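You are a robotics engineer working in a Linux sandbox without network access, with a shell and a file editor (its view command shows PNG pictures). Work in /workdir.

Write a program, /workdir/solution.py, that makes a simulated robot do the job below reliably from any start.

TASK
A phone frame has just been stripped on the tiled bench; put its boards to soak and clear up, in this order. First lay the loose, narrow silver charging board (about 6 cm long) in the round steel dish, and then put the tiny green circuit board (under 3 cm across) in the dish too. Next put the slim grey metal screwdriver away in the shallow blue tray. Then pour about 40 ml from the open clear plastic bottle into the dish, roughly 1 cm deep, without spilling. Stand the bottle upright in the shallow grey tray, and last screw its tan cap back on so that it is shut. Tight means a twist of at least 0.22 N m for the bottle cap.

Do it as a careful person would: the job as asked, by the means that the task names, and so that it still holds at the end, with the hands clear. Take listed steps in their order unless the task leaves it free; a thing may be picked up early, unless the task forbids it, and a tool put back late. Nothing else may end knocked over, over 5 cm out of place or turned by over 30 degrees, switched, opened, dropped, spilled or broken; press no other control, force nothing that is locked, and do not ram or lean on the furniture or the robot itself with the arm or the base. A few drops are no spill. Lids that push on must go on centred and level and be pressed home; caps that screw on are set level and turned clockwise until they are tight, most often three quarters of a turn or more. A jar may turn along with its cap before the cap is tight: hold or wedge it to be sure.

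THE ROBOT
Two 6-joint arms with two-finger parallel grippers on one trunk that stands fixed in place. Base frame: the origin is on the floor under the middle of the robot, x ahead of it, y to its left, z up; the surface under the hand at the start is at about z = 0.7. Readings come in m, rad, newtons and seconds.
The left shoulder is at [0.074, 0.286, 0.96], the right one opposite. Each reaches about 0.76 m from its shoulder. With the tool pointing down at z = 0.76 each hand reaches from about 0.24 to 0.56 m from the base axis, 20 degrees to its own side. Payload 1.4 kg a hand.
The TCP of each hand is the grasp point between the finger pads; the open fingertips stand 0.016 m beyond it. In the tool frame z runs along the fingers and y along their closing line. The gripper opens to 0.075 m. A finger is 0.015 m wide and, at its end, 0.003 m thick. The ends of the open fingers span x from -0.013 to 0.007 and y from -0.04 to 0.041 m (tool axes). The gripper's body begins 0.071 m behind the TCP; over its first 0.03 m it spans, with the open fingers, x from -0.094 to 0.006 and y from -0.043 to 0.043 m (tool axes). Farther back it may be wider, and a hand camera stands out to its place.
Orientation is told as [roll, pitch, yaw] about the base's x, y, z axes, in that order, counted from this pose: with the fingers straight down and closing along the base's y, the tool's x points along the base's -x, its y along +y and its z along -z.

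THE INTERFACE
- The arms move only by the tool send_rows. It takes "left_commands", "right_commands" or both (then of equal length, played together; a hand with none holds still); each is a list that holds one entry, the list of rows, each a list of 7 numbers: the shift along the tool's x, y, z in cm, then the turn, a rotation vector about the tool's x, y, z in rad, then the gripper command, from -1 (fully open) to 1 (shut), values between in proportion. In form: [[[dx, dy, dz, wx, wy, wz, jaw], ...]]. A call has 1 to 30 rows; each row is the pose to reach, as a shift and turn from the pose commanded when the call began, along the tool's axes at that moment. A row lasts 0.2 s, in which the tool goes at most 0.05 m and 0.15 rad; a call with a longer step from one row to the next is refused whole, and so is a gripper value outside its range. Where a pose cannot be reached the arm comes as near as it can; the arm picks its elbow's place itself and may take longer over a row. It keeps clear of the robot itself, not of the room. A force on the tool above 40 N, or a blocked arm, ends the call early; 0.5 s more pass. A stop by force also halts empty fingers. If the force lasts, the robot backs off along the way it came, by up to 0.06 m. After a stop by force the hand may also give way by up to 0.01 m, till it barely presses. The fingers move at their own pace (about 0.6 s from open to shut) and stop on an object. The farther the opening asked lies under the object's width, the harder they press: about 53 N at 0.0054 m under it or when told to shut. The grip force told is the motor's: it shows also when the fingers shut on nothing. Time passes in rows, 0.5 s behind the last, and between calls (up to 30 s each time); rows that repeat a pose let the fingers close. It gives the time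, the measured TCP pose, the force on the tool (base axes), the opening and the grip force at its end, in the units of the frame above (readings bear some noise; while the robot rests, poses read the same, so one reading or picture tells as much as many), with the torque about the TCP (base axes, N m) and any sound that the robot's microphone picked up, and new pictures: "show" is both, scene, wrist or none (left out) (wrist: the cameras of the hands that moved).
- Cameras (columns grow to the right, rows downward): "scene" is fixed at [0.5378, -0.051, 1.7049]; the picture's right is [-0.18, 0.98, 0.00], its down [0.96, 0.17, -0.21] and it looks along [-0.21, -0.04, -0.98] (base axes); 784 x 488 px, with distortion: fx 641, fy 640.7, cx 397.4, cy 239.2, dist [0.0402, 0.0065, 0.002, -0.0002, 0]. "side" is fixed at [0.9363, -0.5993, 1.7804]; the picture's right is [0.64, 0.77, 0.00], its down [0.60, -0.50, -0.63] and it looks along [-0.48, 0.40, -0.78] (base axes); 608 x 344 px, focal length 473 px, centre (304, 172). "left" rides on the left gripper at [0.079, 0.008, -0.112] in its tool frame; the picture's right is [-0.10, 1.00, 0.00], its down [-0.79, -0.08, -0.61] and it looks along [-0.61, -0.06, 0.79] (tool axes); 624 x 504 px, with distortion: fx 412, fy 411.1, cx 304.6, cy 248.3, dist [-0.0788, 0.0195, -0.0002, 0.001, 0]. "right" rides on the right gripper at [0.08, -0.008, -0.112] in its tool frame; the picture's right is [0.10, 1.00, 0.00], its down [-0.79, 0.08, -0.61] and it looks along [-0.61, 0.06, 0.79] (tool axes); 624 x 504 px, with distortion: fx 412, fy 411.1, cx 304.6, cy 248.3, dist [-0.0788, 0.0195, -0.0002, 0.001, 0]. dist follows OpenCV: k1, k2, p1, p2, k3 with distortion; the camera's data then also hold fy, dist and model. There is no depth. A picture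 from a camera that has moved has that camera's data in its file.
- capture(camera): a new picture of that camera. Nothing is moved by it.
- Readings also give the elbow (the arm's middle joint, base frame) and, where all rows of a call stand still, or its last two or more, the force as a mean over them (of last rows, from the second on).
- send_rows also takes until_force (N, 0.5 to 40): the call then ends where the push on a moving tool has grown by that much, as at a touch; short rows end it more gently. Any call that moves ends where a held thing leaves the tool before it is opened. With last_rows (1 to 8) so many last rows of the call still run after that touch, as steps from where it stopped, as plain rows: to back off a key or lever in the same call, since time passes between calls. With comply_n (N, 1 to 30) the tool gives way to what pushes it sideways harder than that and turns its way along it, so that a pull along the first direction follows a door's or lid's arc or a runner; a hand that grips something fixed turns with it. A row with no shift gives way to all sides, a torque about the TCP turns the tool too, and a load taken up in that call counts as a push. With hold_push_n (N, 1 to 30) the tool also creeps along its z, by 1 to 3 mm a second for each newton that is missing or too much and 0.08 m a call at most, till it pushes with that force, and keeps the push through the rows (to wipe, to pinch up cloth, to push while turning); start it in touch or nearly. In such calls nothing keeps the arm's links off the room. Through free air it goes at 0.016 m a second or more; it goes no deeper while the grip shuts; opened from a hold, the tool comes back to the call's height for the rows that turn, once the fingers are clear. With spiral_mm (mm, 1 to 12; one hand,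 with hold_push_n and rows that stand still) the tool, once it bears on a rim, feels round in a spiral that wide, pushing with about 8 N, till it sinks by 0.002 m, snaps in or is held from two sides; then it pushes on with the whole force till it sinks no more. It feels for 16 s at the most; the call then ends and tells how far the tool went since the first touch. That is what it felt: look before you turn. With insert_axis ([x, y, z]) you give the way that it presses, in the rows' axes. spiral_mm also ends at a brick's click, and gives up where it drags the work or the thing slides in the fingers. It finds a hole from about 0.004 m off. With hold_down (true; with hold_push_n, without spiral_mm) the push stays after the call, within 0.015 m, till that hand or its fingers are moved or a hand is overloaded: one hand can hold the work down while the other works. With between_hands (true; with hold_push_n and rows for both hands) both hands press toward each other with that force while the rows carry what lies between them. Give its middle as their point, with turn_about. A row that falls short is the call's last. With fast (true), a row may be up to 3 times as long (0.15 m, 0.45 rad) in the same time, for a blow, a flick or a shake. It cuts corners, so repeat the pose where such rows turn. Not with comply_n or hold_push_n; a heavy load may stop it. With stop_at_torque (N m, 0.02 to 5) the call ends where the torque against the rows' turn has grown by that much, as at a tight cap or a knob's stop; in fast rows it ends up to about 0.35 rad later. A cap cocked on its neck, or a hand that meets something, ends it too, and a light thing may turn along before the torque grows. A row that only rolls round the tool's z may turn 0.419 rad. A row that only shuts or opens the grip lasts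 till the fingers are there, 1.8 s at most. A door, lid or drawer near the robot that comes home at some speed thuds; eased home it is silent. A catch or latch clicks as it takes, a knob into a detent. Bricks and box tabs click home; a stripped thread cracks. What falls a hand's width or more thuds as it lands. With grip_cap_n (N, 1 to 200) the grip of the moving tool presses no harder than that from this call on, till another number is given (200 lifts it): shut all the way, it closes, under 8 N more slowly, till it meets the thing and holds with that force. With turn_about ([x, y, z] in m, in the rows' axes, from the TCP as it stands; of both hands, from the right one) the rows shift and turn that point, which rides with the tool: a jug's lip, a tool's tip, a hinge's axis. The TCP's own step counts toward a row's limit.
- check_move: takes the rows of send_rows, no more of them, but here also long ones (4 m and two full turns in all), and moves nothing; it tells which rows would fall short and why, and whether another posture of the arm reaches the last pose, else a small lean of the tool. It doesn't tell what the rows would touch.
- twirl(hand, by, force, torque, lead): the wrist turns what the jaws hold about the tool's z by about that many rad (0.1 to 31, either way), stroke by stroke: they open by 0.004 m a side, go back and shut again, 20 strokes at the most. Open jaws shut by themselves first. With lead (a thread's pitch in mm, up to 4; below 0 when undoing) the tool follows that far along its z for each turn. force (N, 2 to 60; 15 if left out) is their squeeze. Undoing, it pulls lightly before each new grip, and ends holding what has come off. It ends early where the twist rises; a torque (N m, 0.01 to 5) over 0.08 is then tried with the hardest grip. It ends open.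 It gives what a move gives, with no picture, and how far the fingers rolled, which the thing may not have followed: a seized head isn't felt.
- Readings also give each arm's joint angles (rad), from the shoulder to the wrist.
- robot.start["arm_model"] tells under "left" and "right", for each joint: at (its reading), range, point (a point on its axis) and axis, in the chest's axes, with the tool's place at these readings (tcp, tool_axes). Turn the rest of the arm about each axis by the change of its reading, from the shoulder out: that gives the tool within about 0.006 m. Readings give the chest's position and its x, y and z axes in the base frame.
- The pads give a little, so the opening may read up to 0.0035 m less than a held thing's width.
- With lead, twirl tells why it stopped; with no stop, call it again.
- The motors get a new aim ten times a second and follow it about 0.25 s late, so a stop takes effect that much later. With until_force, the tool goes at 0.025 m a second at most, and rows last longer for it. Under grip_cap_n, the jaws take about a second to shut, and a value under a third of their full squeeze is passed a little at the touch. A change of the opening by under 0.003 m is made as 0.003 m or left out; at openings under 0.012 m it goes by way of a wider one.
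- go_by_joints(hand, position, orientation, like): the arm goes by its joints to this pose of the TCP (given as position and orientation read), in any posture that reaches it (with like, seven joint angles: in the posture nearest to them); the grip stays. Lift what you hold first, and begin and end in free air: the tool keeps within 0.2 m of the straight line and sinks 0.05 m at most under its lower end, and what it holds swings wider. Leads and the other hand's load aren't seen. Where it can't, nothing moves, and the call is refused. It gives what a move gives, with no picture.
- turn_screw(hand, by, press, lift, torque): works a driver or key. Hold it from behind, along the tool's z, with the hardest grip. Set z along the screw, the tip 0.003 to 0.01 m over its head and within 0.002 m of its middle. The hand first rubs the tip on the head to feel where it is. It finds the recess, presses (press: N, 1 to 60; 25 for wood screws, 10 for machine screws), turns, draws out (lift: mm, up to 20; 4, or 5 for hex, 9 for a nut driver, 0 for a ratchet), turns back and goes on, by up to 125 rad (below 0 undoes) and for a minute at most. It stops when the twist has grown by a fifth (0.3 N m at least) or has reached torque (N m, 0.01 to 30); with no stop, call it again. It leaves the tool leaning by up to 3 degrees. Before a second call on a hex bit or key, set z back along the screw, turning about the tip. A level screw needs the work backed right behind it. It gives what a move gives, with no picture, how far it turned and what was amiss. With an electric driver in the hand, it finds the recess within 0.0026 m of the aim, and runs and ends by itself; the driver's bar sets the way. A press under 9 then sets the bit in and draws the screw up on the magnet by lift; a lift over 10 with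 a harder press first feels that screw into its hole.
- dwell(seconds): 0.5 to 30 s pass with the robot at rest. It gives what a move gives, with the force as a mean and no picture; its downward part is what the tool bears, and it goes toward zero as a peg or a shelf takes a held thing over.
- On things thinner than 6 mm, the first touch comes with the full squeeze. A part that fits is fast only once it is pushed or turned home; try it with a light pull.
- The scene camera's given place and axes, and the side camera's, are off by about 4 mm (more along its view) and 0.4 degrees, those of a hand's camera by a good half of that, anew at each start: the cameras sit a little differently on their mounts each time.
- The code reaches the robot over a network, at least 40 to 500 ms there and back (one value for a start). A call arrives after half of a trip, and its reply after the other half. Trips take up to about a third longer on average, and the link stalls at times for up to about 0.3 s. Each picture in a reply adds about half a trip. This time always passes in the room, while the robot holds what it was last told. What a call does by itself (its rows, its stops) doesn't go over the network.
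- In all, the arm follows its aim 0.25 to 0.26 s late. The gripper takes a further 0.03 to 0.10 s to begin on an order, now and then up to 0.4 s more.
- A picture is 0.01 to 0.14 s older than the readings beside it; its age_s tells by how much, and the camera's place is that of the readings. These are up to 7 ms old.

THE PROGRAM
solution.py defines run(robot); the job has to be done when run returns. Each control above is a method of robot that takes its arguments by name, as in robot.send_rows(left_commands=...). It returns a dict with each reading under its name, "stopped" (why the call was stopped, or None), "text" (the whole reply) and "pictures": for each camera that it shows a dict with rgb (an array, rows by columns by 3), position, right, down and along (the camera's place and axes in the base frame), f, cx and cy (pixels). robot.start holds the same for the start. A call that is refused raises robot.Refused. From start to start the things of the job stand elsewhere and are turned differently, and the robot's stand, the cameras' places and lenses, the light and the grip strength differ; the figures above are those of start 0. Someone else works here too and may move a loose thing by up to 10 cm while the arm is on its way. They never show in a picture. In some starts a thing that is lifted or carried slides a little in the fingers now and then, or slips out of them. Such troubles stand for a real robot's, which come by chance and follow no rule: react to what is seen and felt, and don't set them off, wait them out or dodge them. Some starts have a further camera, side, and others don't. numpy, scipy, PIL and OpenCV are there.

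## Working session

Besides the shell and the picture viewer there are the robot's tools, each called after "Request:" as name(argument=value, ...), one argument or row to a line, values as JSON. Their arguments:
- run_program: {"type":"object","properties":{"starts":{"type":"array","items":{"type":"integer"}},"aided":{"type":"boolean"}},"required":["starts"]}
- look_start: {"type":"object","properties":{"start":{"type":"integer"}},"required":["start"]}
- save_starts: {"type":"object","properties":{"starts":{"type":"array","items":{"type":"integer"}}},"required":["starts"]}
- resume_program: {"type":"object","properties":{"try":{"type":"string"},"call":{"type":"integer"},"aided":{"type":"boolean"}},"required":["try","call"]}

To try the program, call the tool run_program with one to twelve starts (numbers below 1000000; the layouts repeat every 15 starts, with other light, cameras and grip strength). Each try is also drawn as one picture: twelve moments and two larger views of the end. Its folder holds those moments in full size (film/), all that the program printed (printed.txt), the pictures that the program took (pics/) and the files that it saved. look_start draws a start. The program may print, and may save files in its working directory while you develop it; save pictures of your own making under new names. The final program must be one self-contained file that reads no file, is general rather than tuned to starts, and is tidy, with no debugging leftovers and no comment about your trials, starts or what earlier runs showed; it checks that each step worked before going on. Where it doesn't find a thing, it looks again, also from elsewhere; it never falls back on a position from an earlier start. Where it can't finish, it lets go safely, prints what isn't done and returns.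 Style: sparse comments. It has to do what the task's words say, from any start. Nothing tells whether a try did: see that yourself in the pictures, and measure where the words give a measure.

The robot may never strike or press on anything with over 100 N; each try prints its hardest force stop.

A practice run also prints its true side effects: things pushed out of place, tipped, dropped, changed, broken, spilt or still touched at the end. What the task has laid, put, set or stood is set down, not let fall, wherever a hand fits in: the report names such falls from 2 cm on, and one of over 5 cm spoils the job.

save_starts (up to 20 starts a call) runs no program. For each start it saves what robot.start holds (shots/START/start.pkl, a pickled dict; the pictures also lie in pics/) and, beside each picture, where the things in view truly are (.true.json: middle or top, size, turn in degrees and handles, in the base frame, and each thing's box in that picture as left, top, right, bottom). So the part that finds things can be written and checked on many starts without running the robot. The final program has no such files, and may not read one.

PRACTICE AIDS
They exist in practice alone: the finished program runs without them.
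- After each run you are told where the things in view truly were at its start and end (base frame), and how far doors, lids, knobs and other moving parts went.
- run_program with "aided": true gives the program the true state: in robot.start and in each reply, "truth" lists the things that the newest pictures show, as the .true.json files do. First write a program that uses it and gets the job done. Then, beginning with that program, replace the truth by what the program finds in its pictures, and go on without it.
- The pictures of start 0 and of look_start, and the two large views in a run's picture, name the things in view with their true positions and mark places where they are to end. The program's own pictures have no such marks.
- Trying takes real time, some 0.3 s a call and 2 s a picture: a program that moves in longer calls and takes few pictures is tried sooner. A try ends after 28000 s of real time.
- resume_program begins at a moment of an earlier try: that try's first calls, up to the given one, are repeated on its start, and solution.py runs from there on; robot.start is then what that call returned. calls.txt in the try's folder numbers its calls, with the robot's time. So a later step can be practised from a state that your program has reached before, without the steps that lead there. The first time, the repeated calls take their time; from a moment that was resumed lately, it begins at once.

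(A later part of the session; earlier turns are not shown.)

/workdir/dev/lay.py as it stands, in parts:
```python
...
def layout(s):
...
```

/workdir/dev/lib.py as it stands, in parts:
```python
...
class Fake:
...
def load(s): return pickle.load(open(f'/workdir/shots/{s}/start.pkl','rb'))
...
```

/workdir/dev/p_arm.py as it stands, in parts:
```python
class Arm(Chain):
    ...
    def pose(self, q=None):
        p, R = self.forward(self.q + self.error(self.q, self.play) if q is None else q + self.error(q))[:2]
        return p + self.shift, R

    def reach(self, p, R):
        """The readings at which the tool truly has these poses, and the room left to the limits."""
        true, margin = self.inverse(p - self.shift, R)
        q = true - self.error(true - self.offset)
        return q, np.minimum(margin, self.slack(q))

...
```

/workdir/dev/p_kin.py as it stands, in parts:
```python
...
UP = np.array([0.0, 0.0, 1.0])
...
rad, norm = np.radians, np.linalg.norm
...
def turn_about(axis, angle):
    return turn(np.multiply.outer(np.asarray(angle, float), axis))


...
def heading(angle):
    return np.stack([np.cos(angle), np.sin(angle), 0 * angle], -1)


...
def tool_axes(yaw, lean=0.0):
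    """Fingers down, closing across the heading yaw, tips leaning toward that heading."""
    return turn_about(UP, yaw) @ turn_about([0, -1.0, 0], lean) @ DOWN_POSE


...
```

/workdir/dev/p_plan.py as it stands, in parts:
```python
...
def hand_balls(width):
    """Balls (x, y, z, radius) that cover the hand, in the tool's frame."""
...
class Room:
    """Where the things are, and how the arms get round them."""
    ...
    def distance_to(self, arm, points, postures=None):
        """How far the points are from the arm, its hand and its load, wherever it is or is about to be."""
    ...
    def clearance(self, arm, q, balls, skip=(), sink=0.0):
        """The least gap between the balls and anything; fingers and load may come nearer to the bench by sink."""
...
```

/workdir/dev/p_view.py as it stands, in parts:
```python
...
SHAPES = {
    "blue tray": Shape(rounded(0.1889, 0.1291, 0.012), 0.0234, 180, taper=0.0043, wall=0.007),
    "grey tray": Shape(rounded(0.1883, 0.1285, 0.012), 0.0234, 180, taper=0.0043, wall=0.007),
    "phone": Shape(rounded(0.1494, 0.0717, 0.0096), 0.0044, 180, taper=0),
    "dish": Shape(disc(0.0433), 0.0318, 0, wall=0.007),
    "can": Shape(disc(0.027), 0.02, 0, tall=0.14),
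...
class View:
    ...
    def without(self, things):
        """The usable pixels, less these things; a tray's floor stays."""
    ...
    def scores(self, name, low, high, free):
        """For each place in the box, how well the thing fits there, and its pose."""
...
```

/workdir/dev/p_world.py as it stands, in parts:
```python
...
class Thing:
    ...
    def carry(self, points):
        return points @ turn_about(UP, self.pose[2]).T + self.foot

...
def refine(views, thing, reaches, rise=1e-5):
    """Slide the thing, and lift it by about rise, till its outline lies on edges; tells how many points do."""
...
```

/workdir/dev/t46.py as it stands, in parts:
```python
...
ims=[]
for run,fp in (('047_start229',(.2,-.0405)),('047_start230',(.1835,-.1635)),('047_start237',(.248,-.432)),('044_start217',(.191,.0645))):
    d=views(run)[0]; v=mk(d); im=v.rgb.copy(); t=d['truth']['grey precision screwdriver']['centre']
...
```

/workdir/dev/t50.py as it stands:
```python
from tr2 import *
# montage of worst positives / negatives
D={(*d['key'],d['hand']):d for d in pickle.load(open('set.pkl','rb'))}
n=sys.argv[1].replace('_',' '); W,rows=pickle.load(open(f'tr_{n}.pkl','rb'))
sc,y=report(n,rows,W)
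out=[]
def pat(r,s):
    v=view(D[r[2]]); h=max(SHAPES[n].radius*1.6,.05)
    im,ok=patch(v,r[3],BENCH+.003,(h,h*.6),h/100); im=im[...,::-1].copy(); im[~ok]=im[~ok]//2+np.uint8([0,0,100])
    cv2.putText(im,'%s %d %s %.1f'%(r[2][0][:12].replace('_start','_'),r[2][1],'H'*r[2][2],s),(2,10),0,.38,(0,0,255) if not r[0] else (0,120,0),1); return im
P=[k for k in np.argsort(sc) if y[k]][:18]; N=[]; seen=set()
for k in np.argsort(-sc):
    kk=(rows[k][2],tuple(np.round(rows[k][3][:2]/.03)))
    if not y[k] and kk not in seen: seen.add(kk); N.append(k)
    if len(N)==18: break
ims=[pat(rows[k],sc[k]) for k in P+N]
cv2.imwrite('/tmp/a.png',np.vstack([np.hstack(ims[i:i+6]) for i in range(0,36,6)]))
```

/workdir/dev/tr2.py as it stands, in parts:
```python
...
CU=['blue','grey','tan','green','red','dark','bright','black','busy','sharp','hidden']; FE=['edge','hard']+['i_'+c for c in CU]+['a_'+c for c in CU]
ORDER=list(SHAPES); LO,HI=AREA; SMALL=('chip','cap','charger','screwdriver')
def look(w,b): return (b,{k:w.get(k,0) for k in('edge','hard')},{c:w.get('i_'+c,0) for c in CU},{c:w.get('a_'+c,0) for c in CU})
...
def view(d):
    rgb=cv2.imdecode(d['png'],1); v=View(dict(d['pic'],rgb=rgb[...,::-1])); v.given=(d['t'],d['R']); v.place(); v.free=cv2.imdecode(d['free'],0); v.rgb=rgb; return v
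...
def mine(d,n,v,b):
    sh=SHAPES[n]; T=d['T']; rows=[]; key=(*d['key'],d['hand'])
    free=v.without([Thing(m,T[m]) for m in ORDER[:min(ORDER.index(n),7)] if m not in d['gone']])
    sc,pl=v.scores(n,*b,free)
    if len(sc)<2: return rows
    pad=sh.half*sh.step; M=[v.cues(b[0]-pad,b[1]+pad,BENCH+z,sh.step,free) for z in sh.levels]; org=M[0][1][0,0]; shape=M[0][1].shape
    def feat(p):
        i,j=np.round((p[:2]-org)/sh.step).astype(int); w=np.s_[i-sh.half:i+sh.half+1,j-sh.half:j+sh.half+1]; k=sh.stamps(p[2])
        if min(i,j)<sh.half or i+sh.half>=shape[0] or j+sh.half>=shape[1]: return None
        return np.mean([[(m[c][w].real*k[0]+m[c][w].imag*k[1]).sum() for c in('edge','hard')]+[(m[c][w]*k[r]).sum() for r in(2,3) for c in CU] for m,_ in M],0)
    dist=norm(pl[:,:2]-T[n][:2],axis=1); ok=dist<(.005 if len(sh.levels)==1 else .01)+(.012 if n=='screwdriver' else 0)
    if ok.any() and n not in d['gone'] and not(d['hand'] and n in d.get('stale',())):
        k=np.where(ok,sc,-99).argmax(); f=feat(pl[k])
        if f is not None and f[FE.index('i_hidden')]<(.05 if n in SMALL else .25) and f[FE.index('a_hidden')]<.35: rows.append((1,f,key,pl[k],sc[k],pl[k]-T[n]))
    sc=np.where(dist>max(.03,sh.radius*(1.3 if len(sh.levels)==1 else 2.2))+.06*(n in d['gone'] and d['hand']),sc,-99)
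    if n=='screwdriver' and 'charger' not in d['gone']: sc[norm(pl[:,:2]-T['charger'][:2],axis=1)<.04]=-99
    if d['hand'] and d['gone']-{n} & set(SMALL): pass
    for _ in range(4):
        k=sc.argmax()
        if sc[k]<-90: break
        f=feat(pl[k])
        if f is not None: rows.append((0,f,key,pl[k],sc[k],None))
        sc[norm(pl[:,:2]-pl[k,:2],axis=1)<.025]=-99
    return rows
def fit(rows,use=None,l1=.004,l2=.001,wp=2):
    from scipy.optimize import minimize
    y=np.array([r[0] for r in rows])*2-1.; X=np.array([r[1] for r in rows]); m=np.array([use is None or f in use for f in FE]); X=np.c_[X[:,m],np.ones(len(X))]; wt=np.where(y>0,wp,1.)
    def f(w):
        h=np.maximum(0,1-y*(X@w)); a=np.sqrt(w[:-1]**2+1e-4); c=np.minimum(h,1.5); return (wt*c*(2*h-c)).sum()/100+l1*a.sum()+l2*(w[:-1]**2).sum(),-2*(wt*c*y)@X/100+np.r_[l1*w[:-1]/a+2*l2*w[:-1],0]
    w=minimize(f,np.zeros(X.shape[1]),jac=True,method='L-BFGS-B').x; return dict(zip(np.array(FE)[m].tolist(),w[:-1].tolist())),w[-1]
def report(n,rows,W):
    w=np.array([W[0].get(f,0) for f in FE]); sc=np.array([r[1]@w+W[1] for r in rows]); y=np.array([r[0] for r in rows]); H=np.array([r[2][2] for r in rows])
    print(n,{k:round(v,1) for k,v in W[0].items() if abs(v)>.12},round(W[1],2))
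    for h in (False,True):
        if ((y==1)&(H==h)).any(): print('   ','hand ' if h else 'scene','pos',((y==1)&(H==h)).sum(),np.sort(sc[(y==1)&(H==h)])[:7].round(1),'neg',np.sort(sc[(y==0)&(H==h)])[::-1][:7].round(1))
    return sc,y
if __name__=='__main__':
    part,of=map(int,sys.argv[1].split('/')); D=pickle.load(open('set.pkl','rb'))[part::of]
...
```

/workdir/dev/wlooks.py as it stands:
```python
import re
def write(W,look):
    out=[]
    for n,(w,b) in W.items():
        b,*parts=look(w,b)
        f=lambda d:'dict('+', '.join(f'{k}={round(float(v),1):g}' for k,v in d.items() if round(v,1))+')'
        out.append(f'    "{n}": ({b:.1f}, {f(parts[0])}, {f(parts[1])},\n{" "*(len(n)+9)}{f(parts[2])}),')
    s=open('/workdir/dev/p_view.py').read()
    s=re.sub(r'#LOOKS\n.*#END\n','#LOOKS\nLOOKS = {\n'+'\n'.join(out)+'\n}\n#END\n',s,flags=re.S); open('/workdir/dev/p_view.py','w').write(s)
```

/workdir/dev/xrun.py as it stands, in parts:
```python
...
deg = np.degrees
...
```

```bash
cd /workdir/dev; cat > t51.py <<'E'
from lib import *
S=list(range(20))+list(range(100,140))
L=[layout(s) for s in range(15)]
pts=[]
for l in L:
    for n in('charger','chip','cap','grey','bottle'): pts.append(np.r_[l[n][:2],.7])
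    for k in(-.04,0,.04): pts.append(np.r_[l['driver'][:2],.7]+heading(l['driver'][2])*k)
pts=np.array(pts)
cams=np.array([load(s)['pictures']['scene']['position'] for s in S]); print(cams.min(0),cams.max(0))
rays=np.linspace(pts[None],pts[None]+(cams[:,None]-pts)*.6,25)
J=Room(Fake(load(0))); J.parked=set(J.arms)
for a in J.arms:
    sg=np.sign(a.base[1]); res=[]
    for x,y,z,yaw,lean in itertools.product((.04,.08,.12,.16,.19),(-.2,-.15,.1,.13,.16,.2,.25),(.92,.97,1.02),(0,30,60),(0,)):
        P,R=a.base+[x,y*sg,z],tool_axes(rad(yaw*sg*np.sign(y)),rad(lean)); q,m=a.reach(P,R)
        if m<.1: continue
        c=J.clearance(a,q,hand_balls(.075))
        if c<.03: continue
        g=J.distance_to(a,rays,[q]).min(0)
        res.append(((g<.02).mean(),(g<.02).any(1).sum(),(g<.0).any(1).sum(),m,c,x,y,z,yaw))
    print(a.hand); print(np.array(sorted(res)[:8]).round(3)); print(np.array([r for r in res if r[5:]==(.19,.1,1.02,0)]).round(3))
E
OMP_NUM_THREADS=1 timeout 550 python t51.py
```

```text
[-0.0438 -0.3404  1.6352] [0.805  0.4501 2.1399]
left
[[ 0.     0.     0.     0.194  0.038  0.08   0.13   0.97   0.   ]
 [ 0.     0.     0.     0.4    0.038  0.08   0.13   0.92   0.   ]
 [ 0.001  2.     1.     0.23   0.038  0.12   0.13   0.97   0.   ]
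 [ 0.001  2.     1.     0.436  0.038  0.12   0.13   0.92   0.   ]
 [ 0.001  2.     1.     0.211  0.038  0.12   0.1    0.97   0.   ]
 [ 0.001  2.     1.     0.457  0.038  0.16   0.13   0.92   0.   ]
 [ 0.001  2.     2.     0.248  0.033  0.16   0.1    0.97  30.   ]
 [ 0.001  2.     1.     0.253  0.038  0.16   0.13   0.97   0.   ]]
[]
right
[[ 0.     0.     0.     0.18   0.03   0.04   0.13   0.97  30.   ]
 [ 0.     0.     0.     0.193  0.043  0.08   0.13   0.97   0.   ]
 [ 0.     0.     0.     0.195  0.046  0.04   0.16   0.97   0.   ]
 [ 0.     0.     0.     0.204  0.107  0.19   0.25   0.97  60.   ]
 [ 0.     0.     0.     0.207  0.114  0.19   0.25   0.97  30.   ]
 [ 0.     0.     0.     0.211  0.038  0.12   0.1    0.97   0.   ]
 [ 0.     0.     0.     0.218  0.05   0.04   0.16   0.97  30.   ]
 [ 0.     0.     0.     0.222  0.125  0.19   0.25   0.97   0.   ]]
[]
```

View /workdir/start0/pics/000_side.png

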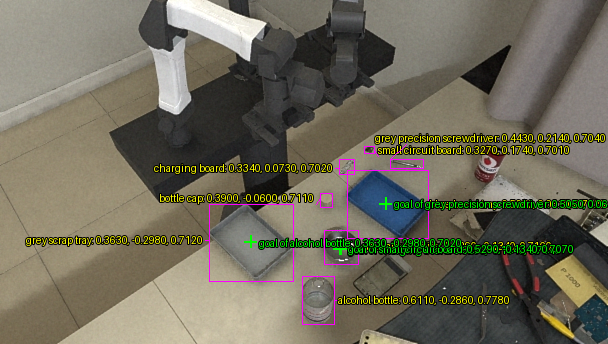

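```bash
cd /workdir/dev; cat > t52.py <<'E'
from tr2 import *
import wlooks
BASES=np.array([[.06,.3],[.06,-.3]])
def clean(n,rows):
    out=[]
    for r in rows:
        run,k,hand=r[2]; f=r[1]
        if n in SMALL and norm(BASES-r[3][:2],axis=1).min()>.58: continue
        if n in SMALL and r[0] and (f[FE.index('i_hidden')]>.02 or f[FE.index('a_hidden')]>.2): continue
        if n=='screwdriver' and r[0] and not hand and (run in('shot139','shot19','shot106','shot121','shot107','shot5') or 'start217' in run and k==3): continue
        out.append(r)
    return out
if __name__=='__main__':
  for n in sys.argv[1:]:
    n=n.replace('_',' '); W,rows=pickle.load(open(f'tr_{n}.pkl','rb')); rows=clean(n,rows)
    W=fit(rows); report(n,rows,W)
    for h in (False,True):
        sub=[r for r in rows if r[2][2]==h]
        if sub: report(n+' only',sub,fit(sub,l1=.002,l2=.0005))
E
OMP_NUM_THREADS=1 python t52.py screwdriver charger chip cap; OMP_NUM_THREADS=1 python t50.py charger >/dev/null
```

```text
screwdriver {'edge': 1.5, 'hard': 0.6, 'i_grey': 2.1, 'i_tan': -3.3, 'i_dark': 4.3, 'i_bright': 1.3, 'i_black': -3.0, 'i_sharp': 2.2, 'a_grey': -5.0, 'a_tan': -1.4, 'a_dark': -5.3, 'a_bright': -0.2, 'a_black': -4.1, 'a_busy': 3.8, 'a_hidden': -5.9} -4.02
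    scene pos 126 [-0.7  0.1  0.2  0.2  0.3  0.3  0.3] neg [ 1.1  0.7  0.   0.  -0.  -0.1 -0.2]
    hand  pos 70 [0.3 0.4 0.5 0.6 0.6 0.6 0.7] neg [-0.1 -0.3 -0.3 -0.3 -0.4 -0.4 -0.4]
screwdriver only {'edge': 1.6, 'i_blue': -0.2, 'i_grey': 1.6, 'i_tan': -1.1, 'i_dark': 4.6, 'i_bright': 3.5, 'i_black': -2.9, 'i_sharp': 2.2, 'a_grey': -6.7, 'a_tan': -6.9, 'a_dark': -4.5, 'a_bright': -1.2, 'a_black': -5.6, 'a_busy': 5.5, 'a_sharp': 0.8, 'a_hidden': -4.6} -4.39
    scene pos 126 [-0.   0.4  0.4  0.4  0.4  0.4  0.4] neg [ 0.8  0.3 -0.2 -0.3 -0.3 -0.5 -0.5]
screwdriver only {'hard': 2.2, 'i_grey': 2.3, 'i_tan': -2.5, 'i_dark': 2.7, 'i_black': -0.9, 'i_busy': 2.3, 'i_sharp': 1.6, 'a_grey': -3.2, 'a_tan': -0.3, 'a_dark': -1.5, 'a_bright': 0.3, 'a_black': -4.0, 'a_busy': 1.3, 'a_hidden': -5.7} -4.92
    hand  pos 70 [0.1 0.5 0.5 0.6 0.6 0.8 0.8] neg [-0.3 -0.5 -0.5 -0.5 -0.6 -0.7 -0.7]
charger {'edge': 1.4, 'hard': 1.7, 'i_grey': 2.3, 'i_tan': -1.7, 'i_dark': -7.8, 'i_bright': 0.5, 'i_black': -0.6, 'i_busy': 2.8, 'i_sharp': 1.3, 'a_blue': -3.9, 'a_grey': -5.7, 'a_dark': 1.0, 'a_bright': -2.9, 'a_busy': -5.6, 'a_hidden': -3.6} -2.3
    scene pos 88 [-1.6  0.   0.2  0.2  0.3  0.3  0.4] neg [-0.1 -0.1 -0.1 -0.2 -0.2 -0.2 -0.2]
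    hand  pos 61 [-0.6 -0.2  0.1  0.7  0.7  0.9  0.9] neg [ 0.8  0.2 -0.4 -0.4 -0.5 -0.6 -0.6]
charger only {'edge': 1.8, 'hard': 1.2, 'i_grey': 2.6, 'i_tan': -2.6, 'i_dark': -9.9, 'i_bright': 1.5, 'i_busy': 3.2, 'i_sharp': 0.3, 'a_blue': -3.3, 'a_grey': -8.6, 'a_tan': 0.2, 'a_dark': 1.7, 'a_bright': -3.5, 'a_busy': -5.4, 'a_sharp': 0.4, 'a_hidden': -4.2} -2.38
    scene pos 88 [-1.7  0.2  0.3  0.4  0.5  0.5  0.5] neg [-0.1 -0.1 -0.1 -0.1 -0.1 -0.1 -0.2]
charger only {'edge': 1.0, 'hard': 1.6, 'i_grey': 2.7, 'i_dark': -4.5, 'i_bright': -1.5, 'i_black': -1.4, 'i_busy': 1.4, 'i_sharp': 1.8, 'a_blue': -3.0, 'a_grey': -3.1, 'a_dark': -0.2, 'a_bright': -0.3, 'a_black': 2.1, 'a_busy': -3.1, 'a_hidden': -2.9} -2.71
    hand  pos 61 [0.1 0.2 0.4 0.5 0.6 0.8 0.8] neg [ 0.1 -0.1 -0.2 -0.2 -0.3 -0.5 -0.6]
chip {'edge': 1.6, 'hard': 0.2, 'i_grey': -0.5, 'i_tan': -1.0, 'i_green': 2.8, 'i_black': -0.2, 'i_sharp': 0.6, 'a_tan': -1.0, 'a_green': -1.6, 'a_bright': 0.3, 'a_busy': -0.5, 'a_sharp': -0.6, 'a_hidden': -0.3} -1.69
    scene pos 148 [-1.2  0.2  1.7  1.9  2.   2.   2. ] neg [-0.8 -0.8 -0.8 -0.9 -0.9 -0.9 -0.9]
    hand  pos 240 [0.8 0.9 0.9 0.9 0.9 0.9 0.9] neg [-0.7 -0.7 -0.8 -0.8 -0.9 -0.9 -0.9]
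chip only {'edge': 1.1, 'i_grey': -0.4, 'i_tan': -0.4, 'i_green': 2.6, 'i_bright': -0.2, 'i_black': -0.4, 'i_sharp': 0.3, 'a_grey': 0.3, 'a_tan': -2.0, 'a_green': -2.1, 'a_bright': 0.4, 'a_busy': -0.2, 'a_hidden': -0.1} -1.38
    scene pos 148 [-1.   0.3  0.9  1.4  1.4  1.4  1.4] neg [-0.8 -0.8 -0.8 -0.9 -0.9 -0.9 -0.9]
chip only {'edge': 1.2, 'hard': 1.0, 'i_green': 3.3, 'i_dark': 0.3, 'i_black': -0.3} -2.15
    hand  pos 240 [0.8 0.9 0.9 1.  1.  1.  1. ] neg [-0.8 -0.9 -0.9 -0.9 -0.9 -0.9 -1. ]
cap {'edge': 3.7, 'hard': 1.0, 'i_tan': 0.8, 'i_dark': -2.2, 'i_bright': 0.5, 'i_busy': -0.7, 'i_sharp': 0.7, 'i_hidden': -1.0, 'a_grey': -0.3, 'a_tan': -2.0, 'a_dark': 1.3, 'a_bright': -1.5, 'a_black': -1.8, 'a_busy': -1.4, 'a_hidden': -1.5} -1.71
    scene pos 196 [-2.7  0.6  1.2  1.4  1.4  1.4  1.4] neg [-0.6 -0.7 -0.7 -0.7 -0.7 -0.7 -0.8]
    hand  pos 58 [-0.1  0.2  0.3  0.5  0.5  0.5  0.7] neg [-0.5 -0.6 -0.6 -0.7 -0.7 -0.7 -0.7]
cap only {'edge': 2.5, 'i_grey': -2.0, 'i_tan': 1.0, 'i_green': -0.8, 'i_dark': 0.7, 'i_bright': 1.4, 'i_black': 0.6, 'i_busy': -0.6, 'i_sharp': 1.8, 'a_tan': -2.3, 'a_dark': 1.2, 'a_bright': -1.3, 'a_black': -3.0, 'a_sharp': -0.5, 'a_hidden': -1.6} -1.6
    scene pos 196 [-0.8  0.7  0.9  0.9  0.9  0.9  0.9] neg [-0.4 -0.4 -0.4 -0.6 -0.6 -0.6 -0.7]
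cap only {'edge': 4.1, 'hard': 3.0, 'i_grey': 0.5, 'i_tan': 0.6, 'i_dark': -2.3, 'i_black': -0.3, 'i_busy': -1.1, 'i_hidden': -1.7, 'a_grey': -1.5, 'a_tan': -1.9, 'a_dark': 0.8, 'a_black': -1.0, 'a_busy': -1.1, 'a_sharp': -0.4, 'a_hidden': -1.5} -2.22
    hand  pos 58 [0.1 0.6 0.7 0.9 0.9 1.  1.1] neg [-0.6 -0.7 -0.7 -0.7 -0.8 -0.8 -0.8]
```

View /tmp/a.png

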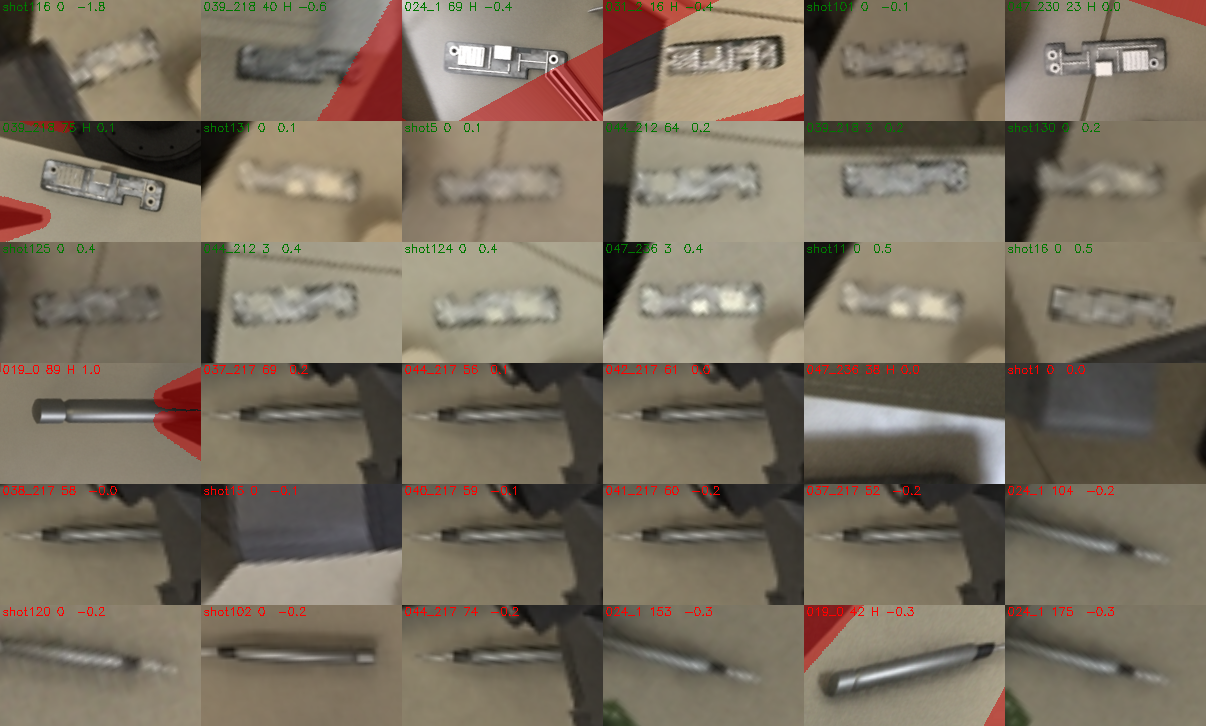

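```bash
cd /workdir/dev; cat > t53.py <<'E'
from t52 import *
WW={}
for n in SHAPES:
    W,rows=pickle.load(open(f'tr_{n}.pkl','rb')); rows=clean(n,rows)
    rows=[r for r in rows if not(n=='charger' and (r[2][0]=='shot116' and r[0] or r[2][:2]==(r[2][0],89) and r[2][0].startswith('019') and not r[0]))]
    W=fit(rows,l1=.008); sc=np.array([r[1]@[W[0][f] for f in FE]+W[1] for r in rows])
    rows=[r for r,s in zip(rows,sc) if not(r[0] and s<-1.2)]
    W=fit(rows,l1=.006); W=fit(rows,[k for k,v in W[0].items() if abs(v)>(.75 if n in('charger','screwdriver') else .5)],l1=.001,l2=.0007); sc,y=report(n,rows,W); WW[n]=W
    by={}
    for r,s in zip(rows,sc): by.setdefault(r[2],[None,-9]); by[r[2]][1-r[0]]=max(s,by[r[2]][1-r[0]] or -9)
    m=sorted((p-q,k) for k,(p,q) in by.items() if p is not None); print('     margins',[(round(a,1),k[0][:12]+'H'*k[2]) for a,k in m[:4]])
wlooks.write(WW,look)
E
OMP_NUM_THREADS=1 python t53.py | sed 's/np.float64//g'; sed -n '/#LOOKS/,/#END/p' p_view.py | head -30
```

```text
blue tray {'edge': 0.7, 'hard': 0.8, 'i_blue': 4.8} -2.37
    scene pos 194 [0.3 1.3 1.3 1.3 1.3 1.3 1.3] neg [-0.9 -1.  -1.  -1.  -1.  -1.  -1. ]
    hand  pos 28 [0.9 1.5 1.5 2.1 2.3 2.5 2.7] neg [-0.7 -0.8 -0.9 -0.9 -0.9 -0.9 -1. ]
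     margins [((1.7), 'shot2'), ((2.2), '039_start217'), ((2.2), '039_start217'), ((2.3), '044_start217')]
grey tray {'edge': 2.8, 'hard': 2.6, 'i_blue': -2.0, 'i_grey': 3.6, 'i_dark': 2.1, 'i_black': -1.5, 'a_grey': -3.3} -4.44
    scene pos 187 [0.6 0.6 0.7 0.8 0.9 1.  1.1] neg [-0.6 -0.7 -0.7 -0.8 -0.8 -0.9 -0.9]
     margins [((1.8), 'shot18'), ((1.9), 'shot5'), ((2.0), 'shot15'), ((2.0), 'shot103')]
phone {'edge': 1.7, 'hard': 1.5, 'i_tan': -3.2, 'i_dark': 2.0, 'i_black': -0.9, 'i_busy': 1.1, 'a_tan': 4.1, 'a_bright': -2.5, 'a_hidden': 1.6} -4.31
    scene pos 198 [-0.1  0.3  0.7  0.9  1.   1.1  1.1] neg [-0.6 -0.7 -0.7 -0.7 -0.7 -0.7 -0.7]
     margins [((1.1), 'shot2'), ((1.5), 'shot1'), ((1.9), 'shot104'), ((2.0), 'shot130')]
dish {'edge': 2.6, 'hard': 3.7, 'i_grey': 2.2, 'i_tan': -1.2, 'i_bright': 1.8, 'i_busy': 3.1, 'i_hidden': 1.3, 'a_grey': -1.5, 'a_hidden': 1.8} -6.44
    scene pos 199 [0.8 0.9 1.  1.  1.1 1.3 1.3] neg [-0.7 -0.8 -0.8 -0.9 -0.9 -0.9 -0.9]
    hand  pos 99 [-0.1  0.9  0.9  0.9  0.9  1.   1.1] neg [-0.5 -0.8 -0.8 -0.9 -0.9 -0.9 -0.9]
     margins [((2.3), '047_start237H'), ((2.4), 'shot6'), ((2.5), 'shot10'), ((2.5), 'shot109')]
can {'edge': 3.8, 'hard': 3.6, 'i_tan': 0.9, 'i_green': -2.2, 'i_red': 0.8, 'i_sharp': 6.5, 'a_green': -2.9, 'a_dark': 0.8, 'a_black': -2.0, 'a_sharp': 2.1, 'a_hidden': 1.5} -6.88
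    scene pos 159 [0.4 0.5 0.5 0.6 0.8 0.9 0.9] neg [-0.7 -0.7 -0.7 -0.7 -0.7 -0.8 -0.8]
     margins [((1.3), 'shot13'), ((1.7), 'shot100'), ((1.8), 'shot128'), ((1.8), 'shot112')]
bottle {'edge': 4.8, 'hard': 2.7, 'i_grey': 2.2, 'i_tan': -1.9, 'i_black': -1.6, 'a_grey': -2.7, 'a_tan': 2.5, 'a_black': -2.0, 'a_busy': -0.6, 'a_sharp': -1.4, 'a_hidden': -2.3} -2.27
    scene pos 192 [0.1 0.5 0.9 0.9 0.9 0.9 0.9] neg [-0.5 -0.6 -0.7 -0.8 -0.8 -0.8 -0.8]
     margins [((1.2), 'shot104'), ((1.9), 'shot102'), ((2.0), '047_start228'), ((2.0), '039_start218')]
chip {'edge': 3.2, 'i_grey': -0.9, 'i_green': 2.5, 'i_sharp': 0.9, 'a_tan': -2.0, 'a_busy': -1.9} -2.4
    scene pos 147 [0.6 1.6 2.1 2.2 2.2 2.2 2.2] neg [-0.9 -0.9 -0.9 -0.9 -0.9 -0.9 -0.9]
    hand  pos 240 [0.9 0.9 0.9 1.  1.  1.  1. ] neg [-0.6 -0.9 -0.9 -0.9 -0.9 -0.9 -1. ]
     margins [((1.9), 'shot102'), ((2.0), '030_start2H'), ((2.1), '030_start2H'), ((2.1), '022_start2H')]
cap {'edge': 4.5, 'hard': 2.9, 'i_tan': 1.0, 'i_dark': -3.2, 'i_busy': -1.0, 'i_hidden': -1.2, 'a_tan': -2.3, 'a_dark': 1.8, 'a_black': -2.9, 'a_busy': -1.6, 'a_hidden': -1.1} -2.63
    scene pos 195 [0.5 1.7 1.8 1.9 1.9 2.  2. ] neg [-0.6 -0.6 -0.7 -0.8 -0.8 -0.8 -0.8]
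    hand  pos 58 [-0.1  0.5  0.6  0.9  1.   1.   1.1] neg [-0.6 -0.8 -0.8 -0.8 -0.8 -0.9 -0.9]
     margins [((1.4), '044_start210H'), ((1.6), '024_start1H'), ((1.8), 'shot127'), ((1.8), '019_start0H')]
charger {'edge': 1.1, 'hard': 3.1, 'i_grey': 2.7, 'i_tan': -2.1, 'i_dark': -9.8, 'i_busy': 3.3, 'i_sharp': 2.0, 'a_blue': -5.2, 'a_grey': -6.4, 'a_bright': -4.5, 'a_busy': -7.0, 'a_hidden': -3.9} -2.65
    scene pos 87 [-0.1  0.2  0.3  0.3  0.3  0.4  0.5] neg [-0.1 -0.1 -0.1 -0.1 -0.2 -0.2 -0.3]
    hand  pos 61 [-0.6  0.1  0.1  0.8  0.8  1.1  1.3] neg [-0.2 -0.5 -0.5 -0.7 -0.7 -0.7 -0.7]
     margins [((0.9), 'shot125'), ((1.0), 'shot101'), ((1.0), 'shot5'), ((1.0), '047_start230')]
screwdriver {'edge': 2.1, 'i_grey': 2.3, 'i_tan': -4.0, 'i_dark': 5.1, 'i_bright': 1.9, 'i_black': -3.1, 'i_sharp': 2.5, 'a_grey': -5.6, 'a_tan': -2.0, 'a_dark': -6.7, 'a_black': -5.0, 'a_busy': 4.2, 'a_hidden': -6.9} -4.47
    scene pos 126 [-0.7  0.2  0.3  0.3  0.4  0.4  0.4] neg [ 1.3  0.8  0.   0.  -0.  -0.2 -0.3]
    hand  pos 70 [0.4 0.4 0.4 0.6 0.6 0.7 0.8] neg [-0.1 -0.2 -0.3 -0.3 -0.4 -0.5 -0.5]
     margins [((0.8), '039_start217'), ((1.1), '037_start217'), ((1.2), '040_start217'), ((1.3), 'shot123')]
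#LOOKS
LOOKS = {
    "blue tray": (-2.4, dict(edge=0.7, hard=0.8), dict(blue=4.8),
                  dict()),
    "grey tray": (-4.4, dict(edge=2.8, hard=2.6), dict(blue=-2, grey=3.6, dark=2.1, black=-1.5),
                  dict(grey=-3.3)),
    "phone": (-4.3, dict(edge=1.7, hard=1.5), dict(tan=-3.2, dark=2, black=-0.9, busy=1.1),
              dict(tan=4.1, bright=-2.5, hidden=1.6)),
    "dish": (-6.4, dict(edge=2.6, hard=3.7), dict(grey=2.2, tan=-1.2, bright=1.8, busy=3.1, hidden=1.3),
             dict(grey=-1.5, hidden=1.8)),
    "can": (-6.9, dict(edge=3.8, hard=3.6), dict(tan=0.9, green=-2.2, red=0.8, sharp=6.5),
            dict(green=-2.9, dark=0.8, black=-2, sharp=2.1, hidden=1.5)),
    "bottle": (-2.3, dict(edge=4.8, hard=2.7), dict(grey=2.2, tan=-1.9, black=-1.6),
               dict(grey=-2.7, tan=2.5, black=-2, busy=-0.6, sharp=-1.4, hidden=-2.3)),
    "chip": (-2.4, dict(edge=3.2), dict(grey=-0.9, green=2.5, sharp=0.9),
             dict(tan=-2, busy=-1.9)),
    "cap": (-2.6, dict(edge=4.5, hard=2.9), dict(tan=1, dark=-3.2, busy=-1, hidden=-1.2),
            dict(tan=-2.3, dark=1.8, black=-2.9, busy=-1.6, hidden=-1.1)),
    "charger": (-2.7, dict(edge=1.1, hard=3.1), dict(grey=2.7, tan=-2.1, dark=-9.8, busy=3.3, sharp=2),
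                dict(blue=-5.2, grey=-6.4, bright=-4.5, busy=-7, hidden=-3.9)),
    "screwdriver": (-4.5, dict(edge=2.1), dict(grey=2.3, tan=-4, dark=5.1, bright=1.9, black=-3.1, sharp=2.5),
                    dict(grey=-5.6, tan=-2, dark=-6.7, black=-5, busy=4.2, hidden=-6.9)),
}
#END
```

```bash
cd /workdir/dev; cat > t54.py <<'E'
from tr2 import *
D=pickle.load(open('set.pkl','rb'))
for n in sys.argv[1:]:
  W,rows=pickle.load(open(f'tr_{n}.pkl','rb')); keys={r[2] for r in rows if r[0] and r[2][2]}
  out=[]
  for d in D:
    if (*d['key'],d['hand']) not in keys: continue
    v=view(d); T=d['T']; dist=norm(v.t-np.r_[T[n][:2],.7])
    if dist>.24: continue
    free=v.without([Thing(m,T[m]) for m in ORDER[:ORDER.index(n)] if m not in d['gone']])
    sc,pl=v.scores(n,T[n][:2]-.035,T[n][:2]+.035,free); th=Thing(n,pl[sc.argmax()]); per=th.shape.period
    def err(th): e=(th.pose[:2]-T[n][:2])@turn_about(UP,T[n][2])[:2,:2]*1e3; return '%5.1f %5.1f %4.0f'%(*e,deg((th.pose[2]-T[n][2]+per/2)%per-per/2))
    e0=err(th); c=refine([v],th,(6,4,2.5)); s='%s %d d%.2f sc %.1f | %s | %s n%d'%(d['key'][0][:12],d['key'][1],dist,sc.max(),e0,err(th),c)
    if n=='screwdriver':
        o=Thing(n,np.r_[th.carry(np.array([-.02,0,0]))[:2],th.pose[2]+np.pi]); c2=refine([v],o,(6,4,2.5)); s+=' | %s n%d'%(err(o),c2)
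    print(s)
E
OMP_NUM_THREADS=1 python t54.py screwdriver
```

```text
019_start0 82 d0.20 sc 4.3 |   2.6  -0.5   -2 |   1.8  -0.2   -1 n48 | -17.3   0.4  178 n37
019_start0 84 d0.18 sc 2.7 |  14.3   0.9    3 |  14.1   0.6    2 n36 |  -5.4  -0.3 -178 n31
020_start2 61 d0.20 sc 1.9 |   6.4  -1.4   -2 |   4.5  -1.6   -1 n41 | -14.6  -0.9  179 n37
020_start2 85 d0.19 sc 1.9 |   9.2  -0.4   -2 |   9.3  -0.4   -1 n31 | -12.8   0.5  179 n25
020_start2 87 d0.19 sc 2.6 |  -0.8   0.8  176 |  -0.5   0.5  175 n29 |  18.4  -0.6   -3 n27
022_start2 63 d0.20 sc 1.6 |   5.9   0.0   -2 |   3.4  -0.3   -1 n32 | -17.6   0.3  179 n33
022_start2 131 d0.18 sc 0.9 |   2.1  -2.9    2 |   0.6  -2.8    0 n59 | -18.5  -2.9 -180 n56
022_start2 141 d0.20 sc 2.2 |  -5.6   0.6  176 |  -5.7  -0.3  175 n27 |  10.5  -2.0   -4 n29
023_start2 44 d0.20 sc 1.7 |   7.3   0.5   -2 |   8.1   0.5   -1 n30 | -11.8   1.0  179 n37
023_start2 55 d0.18 sc 1.8 |   3.9   0.9   -2 |   2.8   0.8   -1 n32 | -16.7   1.6  179 n30
023_start2 61 d0.19 sc 1.2 |   7.3   0.5   -2 |   5.7   0.2   -1 n34 | -13.9   0.8  179 n26
023_start2 70 d0.18 sc 1.3 |  -2.2   0.3  176 |  -2.1  -0.5  175 n31 |  17.6  -2.3   -4 n26
023_start2 76 d0.20 sc 1.9 |  -7.5   1.5  176 |  -7.9   1.2  176 n24 |   9.3  -0.4   -2 n27
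023_start2 87 d0.19 sc 1.5 |  -4.1   1.2  176 |  -2.4   0.4  175 n21 |  18.3  -2.1   -5 n25
024_start1 44 d0.19 sc 1.0 |   5.7  -1.2    4 |   8.4  -0.7    2 n36 | -12.1  -1.6 -177 n35
024_start1 51 d0.18 sc 1.0 |   5.7  -1.2    4 |   7.3  -1.4    2 n38 | -11.8  -2.4 -178 n32
024_start1 57 d0.20 sc -0.3 |   7.2  -1.0    4 |   6.7  -1.3    1 n37 | -13.8  -1.8 -180 n44
024_start1 67 d0.20 sc 0.9 |   4.2  -1.4    4 |   2.7  -2.0    1 n41 | -18.3  -2.4  180 n53
024_start1 79 d0.19 sc 0.2 |   7.4  -2.5    4 |   6.2  -3.1    2 n34 | -14.1  -3.9 -177 n28
024_start1 93 d0.20 sc -0.5 |  10.0  -2.5   -1 |   8.6  -2.2   -1 n50 | -11.6  -1.8  178 n33
024_start1 101 d0.20 sc -0.6 |   6.7  -2.4   -1 |   3.9  -2.1   -1 n59 | -17.5  -1.6  179 n45
025_start2 64 d0.19 sc 1.7 |   7.3   0.5   -2 |   4.1   0.8   -2 n39 | -18.3   1.8  178 n30
025_start2 66 d0.19 sc 2.5 |  -1.3   2.2  176 |  -1.5   1.4  175 n32 |  17.7  -0.5   -4 n26
026_start2 67 d0.19 sc 1.9 |   7.3   0.5   -2 |   4.2   0.2   -2 n35 | -17.9   0.8  178 n25
026_start2 69 d0.20 sc 3.0 |  -4.7   2.6  176 |  -4.4   2.4  176 n21 |  12.4   1.3   -3 n35
029_start2 57 d0.19 sc 1.9 |   6.7   1.9   -2 |   5.4   1.5   -1 n32 | -18.6   2.1  179 n26
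029_start2 59 d0.20 sc 2.7 |  -4.7   2.6  176 |  -4.4   2.4  176 n29 |  13.4   1.5   -3 n35
029_start2 61 d0.19 sc 2.0 |   3.9   0.9   -7 |   3.1   1.3   -3 n34 | -18.8   1.9  179 n37
030_start2 60 d0.19 sc 2.2 |   3.4   2.3   -2 |   3.1   1.8   -1 n39 | -16.9   2.3  180 n39
030_start2 62 d0.20 sc 2.8 |  -4.7   2.6  176 |  -4.8   2.1  175 n30 |  13.4   1.0   -3 n31
031_start2 61 d0.20 sc 2.2 |  -2.2   0.3  176 |  -1.6  -0.5  175 n37 |  17.2  -2.2   -4 n29
031_start2 81 d0.20 sc 2.8 |  -1.3   2.2   -2 |  -0.6   1.5   -3 n37 | -19.2   1.8  178 n34
032_start1 60 d0.20 sc 0.6 |   3.6   3.0    4 |   2.7   2.1    2 n42 | -18.9   1.2 -178 n35
032_start1 83 d0.20 sc 0.2 |   6.6   3.4    4 |   6.8   3.5    3 n40 | -12.9   2.6 -177 n42
033_start1 58 d0.19 sc 1.1 |   3.8   1.5    4 |   3.7   1.5    2 n42 | -18.2   0.7 -178 n38
036_start211 62 d0.20 sc 0.8 |   2.1   2.8  177 |  -1.1   2.1  177 n27 |  17.2   0.6   -1 n46
036_start211 83 d0.20 sc -1.4 |   0.6   2.6  177 |   2.1   2.9  178 n38 |  17.9   2.9   -1 n46
036_start211 85 d0.20 sc 0.9 |   8.3   2.2   -5 |   8.2   2.9   -4 n43 | -11.0   4.3  177 n43
037_start212 75 d0.20 sc 2.7 |  -8.9   1.0  176 |  -8.6   0.2  175 n37 |  10.3  -1.7   -4 n32
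037_start212 93 d0.19 sc 2.4 |   6.7   1.9   -2 |   7.5   1.1   -2 n38 | -13.3   1.8  178 n33
037_start212 95 d0.20 sc 2.8 |   1.1  -0.1   -7 |  -0.0   0.9   -3 n40 | -19.0   1.5  179 n39
038_start211 64 d0.20 sc -0.1 |  11.5   1.1   -5 |  12.4   1.3   -5 n32 |  -6.5   2.6  175 n33
038_start217 61 d0.21 sc 1.0 |  -2.3  -1.0    1 |  -2.3  -1.1    1 n69 | -20.9  -1.3 -179 n43
038_start217 63 d0.20 sc 1.9 |   2.4  -1.5    1 |  -0.3  -2.0    1 n73 | -20.9  -2.2 -180 n48
039_start217 59 d0.20 sc 2.2 |   2.4  -1.5    1 |   1.5  -1.3    1 n65 | -21.1  -1.6 -180 n48
039_start218 44 d0.23 sc -0.3 |  26.9   3.7    2 |  27.4   3.4    2 n26 |   6.0   2.6 -176 n23
039_start218 54 d0.23 sc -1.3 |  26.9   3.7   -2 |  25.7   3.1    2 n21 |   3.9   2.2 -178 n16
039_start218 65 d0.23 sc -1.1 |  26.9   3.7   -2 |  25.5   3.7    0 n20 |   5.8   2.4 -176 n24
039_start218 92 d0.18 sc 2.1 | -25.7  -1.3  176 | -26.0  -0.8  175 n36 |  -7.3  -1.9   -3 n32
040_start217 62 d0.20 sc 1.8 |  -0.9  -0.7    1 |  -3.2  -1.4    1 n71 | -22.0  -1.6 -179 n47
040_start219 41 d0.20 sc 1.3 |  -5.5   6.1    0 |  -5.6   5.9    1 n36 | -26.4   5.6 -179 n22
040_start219 60 d0.19 sc 3.1 |  -2.2   0.3    0 |  -2.6   1.6    0 n73 | -21.9   2.0  179 n37
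040_start219 62 d0.19 sc 2.8 | -11.0   0.8 -177 | -11.7   1.2 -178 n38 |   6.7   3.0    0 n46
041_start217 63 d0.20 sc 1.9 |   2.1  -0.0    1 |  -0.4   0.0    1 n62 | -21.6  -0.3 -179 n45
041_start219 42 d0.20 sc 0.9 |  -5.5   6.1    0 |  -5.2   5.8    0 n34 | -26.5   5.5 -179 n21
041_start219 53 d0.20 sc 0.9 |  -2.2   5.7    0 |  -1.6   5.6    0 n34 | -21.3   5.6  180 n29
041_start219 67 d0.19 sc 0.5 | -25.9   5.4 -177 | -25.2   4.9 -177 n26 |  -4.6   5.4    4 n29
041_start219 85 d0.19 sc 3.0 |  -3.1  -1.0    0 |  -2.9  -0.9    3 n30 | -21.1  -2.2 -177 n39
042_start217 64 d0.22 sc 4.0 |   0.1  -2.2    0 |  -1.6  -2.3   -1 n70 | -20.8  -2.1  179 n53
042_start217 66 d0.19 sc 3.1 |  -1.9  -1.7    0 |  -1.8  -1.6   -0 n70 | -20.9  -1.6 -180 n48
042_start219 42 d0.20 sc 1.2 |  -5.5   6.1    0 |  -5.5   6.1    0 n34 | -26.1   5.9 -179 n18
042_start219 60 d0.19 sc 3.0 |  -3.1  -1.0    0 |  -3.1  -0.5    3 n28 | -21.8  -1.7 -178 n35
044_start210 100 d0.20 sc 3.1 |   3.8   4.1   -2 |   3.9   4.5   -1 n37 | -15.0   4.8  179 n39
044_start212 85 d0.20 sc 2.8 |  -7.0   0.1  176 |  -8.3  -0.4  175 n35 |  11.0  -2.3   -3 n31
044_start212 102 d0.19 sc 2.9 |   6.7   1.9   -2 |   6.3   1.2   -1 n40 | -17.7   1.8  179 n40
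044_start217 77 d0.20 sc 2.1 |   2.1  -0.0    1 |   0.4  -0.8    1 n67 | -21.5  -1.1  180 n44
047_start228 81 d0.19 sc 1.9 |   2.1   0.6    0 |   1.3   1.0    0 n65 | -18.4   0.9 -179 n41
047_start229 84 d0.20 sc 2.8 |  -3.6  -4.9   -4 |  -3.6  -3.8   -3 n40 | -22.7  -2.2  177 n42
047_start230 83 d0.19 sc 3.1 |  -1.3  -0.5   -1 |  -1.5  -0.3    0 n66 | -20.1  -0.3  180 n54
047_start236 91 d0.20 sc 2.7 |   0.2  -2.7   -1 |  -1.4  -1.5   -1 n44 | -20.3  -0.9  179 n42
047_start237 92 d0.19 sc 3.2 |  -3.8  -1.6   -2 |  -6.3  -1.4   -1 n43 | -26.7  -0.9  178 n38
```

```bash
cd /workdir/runs; grep -il "left the\|slid\|slip\|leaves" */notes.txt | head -30; grep -ih -B1 "left the\|slid\|slip\|leaves" */notes.txt | cut -c1-200 | head -50; ls 047_start228; cat /workdir/dev/nt.sh
```

```text
023_start2/notes.txt
025_start2/notes.txt
026_start2/notes.txt
029_start2/notes.txt
037_start212/notes.txt
037_start217/notes.txt
038_start211/notes.txt
038_start217/notes.txt
039_start217/notes.txt
039_start218/notes.txt
040_start217/notes.txt
040_start219/notes.txt
041_start217/notes.txt
041_start219/notes.txt
042_start217/notes.txt
042_start219/notes.txt
044_start212/notes.txt
[93 222s] look left chip err [-5.2 -0.6] -0.0
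[101 234s] send_rows stopped in row 3 (left hand): the held thing left the tool; the commanded pose is now the measured one ['stopped in row 3 (left hand): the held thing left the tool; the commanded 
--
[111 255s] look left chip err [-5.3 -1.1] -0.0
[121 269s] send_rows stopped in row 2 (left hand): the held thing left the tool; the commanded pose is now the measured one ['stopped in row 2 (left hand): the held thing left the tool; the commanded 
--
[165 331s] look left chip err [-4.6  0.2] 0.0
[173 342s] send_rows stopped in row 2 (left hand): the held thing left the tool; the commanded pose is now the measured one ['stopped in row 2 (left hand): the held thing left the tool; the commanded 
--
[329 607s] look left chip err [-5.2 -1.7] 1.0
[336 618s] send_rows stopped in row 4 (left hand): the held thing left the tool; the commanded pose is now the measured one ['stopped in row 4 (left hand): the held thing left the tool; the commanded 
--
[342 627s] look left chip err [-5.2 -0.1] -1.0
[350 640s] send_rows stopped in row 3 (left hand): the held thing left the tool; the commanded pose is now the measured one ['stopped in row 3 (left hand): the held thing left the tool; the commanded 
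--
[424 764s] look left chip err [-5.9  1.1] 1.0
[428 772s] send_rows stopped in row 2 (left hand): the held thing left the tool; the commanded pose is now the measured one ['stopped in row 2 (left hand): the held thing left the tool; the commanded 
--
[102 242s] look left chip err [-5.2 -2.2] 0.0
[111 256s] send_rows stopped in row 3 (left hand): the held thing left the tool; the commanded pose is now the measured one ['stopped in row 3 (left hand): the held thing left the tool; the commanded 
--
[117 262s] look left chip err [-4.3 -2.2] 1.0
[129 280s] send_rows stopped in row 3 (left hand): the held thing left the tool; the commanded pose is now the measured one ['stopped in row 3 (left hand): the held thing left the tool; the commanded 
--
[227 421s] look left chip err [-4.7 -1.5] -0.0
[237 436s] send_rows stopped in row 4 (left hand): the held thing left the tool; the commanded pose is now the measured one ['stopped in row 4 (left hand): the held thing left the tool; the commanded 
--
[275 538s] look left chip err [-6.4 -1.6] 1.0
[282 551s] send_rows stopped in row 1 (left hand): the held thing left the tool; the commanded pose is now the measured one ['stopped in row 1 (left hand): the held thing left the tool; the commanded 
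--
[481 893s] look left chip err [-5.4 -0.5] -1.0
[492 911s] send_rows stopped in row 3 (left hand): the held thing left the tool; the commanded pose is now the measured one ['stopped in row 3 (left hand): the held thing left the tool; the commanded 
--
[512 945s] look left chip err [-5.9  0. ] -0.0
[518 957s] send_rows stopped in row 3 (left hand): the held thing left the tool; the commanded pose is now the measured one ['stopped in row 3 (left hand): the held thing left the tool; the commanded 
--
[568 1040s] look left chip err [-5.3  0.3] -1.0
[579 1056s] send_rows stopped in row 3 (left hand): the held thing left the tool; the commanded pose is now the measured one ['stopped in row 3 (left hand): the held thing left the tool; the commanded
--
[44 123s] look right charger err [-1.5 -0.4] 0.0
[49 132s] send_rows stopped in row 5 (right hand): the held thing left the tool; the commanded pose is now the measured one ['stopped in row 5 (right hand): the held thing left the tool; the commanded
--
[48 137s] picked charger w 0.0151 lean -0.0
[49 140s] send_rows stopped in row 5 (left hand): the held thing left the tool; the commanded pose is now the measured one ['stopped in row 5 (left hand): the held thing left the tool; the commanded p
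--
TRIAL 18 V4 ok h1 tilt [0.1 0. ] f 11.6 rel [ 0.   2.9 -0.6] 40.3/5 27.4/1  dz -0.1 d [0. 3.] 2.0 tilt 0
[341 648s] send_rows stopped in row 8 (left hand): the held thing left the tool; the commanded pose is now the measured one ['heard: thud, thud', 'stopped in row 8 (left hand): the held thing left the
--
TRIAL 12 V1 FAIL h1 tilt [0.1 0.3] f 12.9 rel [12.8  1.8 -0.7] STOP dz 1.4 d [-11.   1.] 9.0 tilt 0
[256 572s] send_rows stopped in row 5 (left hand): the held thing left the tool; the commanded pose is now the measured one ['stopped in row 5 (left hand): the held thing left the tool; the commanded 
calls.pkl
calls.txt
film
film.png
notes.txt
pics
printed.txt
solution.py
start.pkl
views.pkl
#!/bin/bash
for d in /workdir/runs/$1*; do echo == $(basename $d); cut -c1-${W:-170} $d/notes.txt | grep -v "MISSING'\]" | grep -v "depth 0.0" | sed 's/; the commanded pose.*//; s/send_rows stopped in//' | awk '{k=$0; sub(/^\[[^]]*\]/,"",k); if (k ~ /HELPED|survey/ && seen[k]++) next; print}' | grep -Ev "${X:-zzzz}"; done
```

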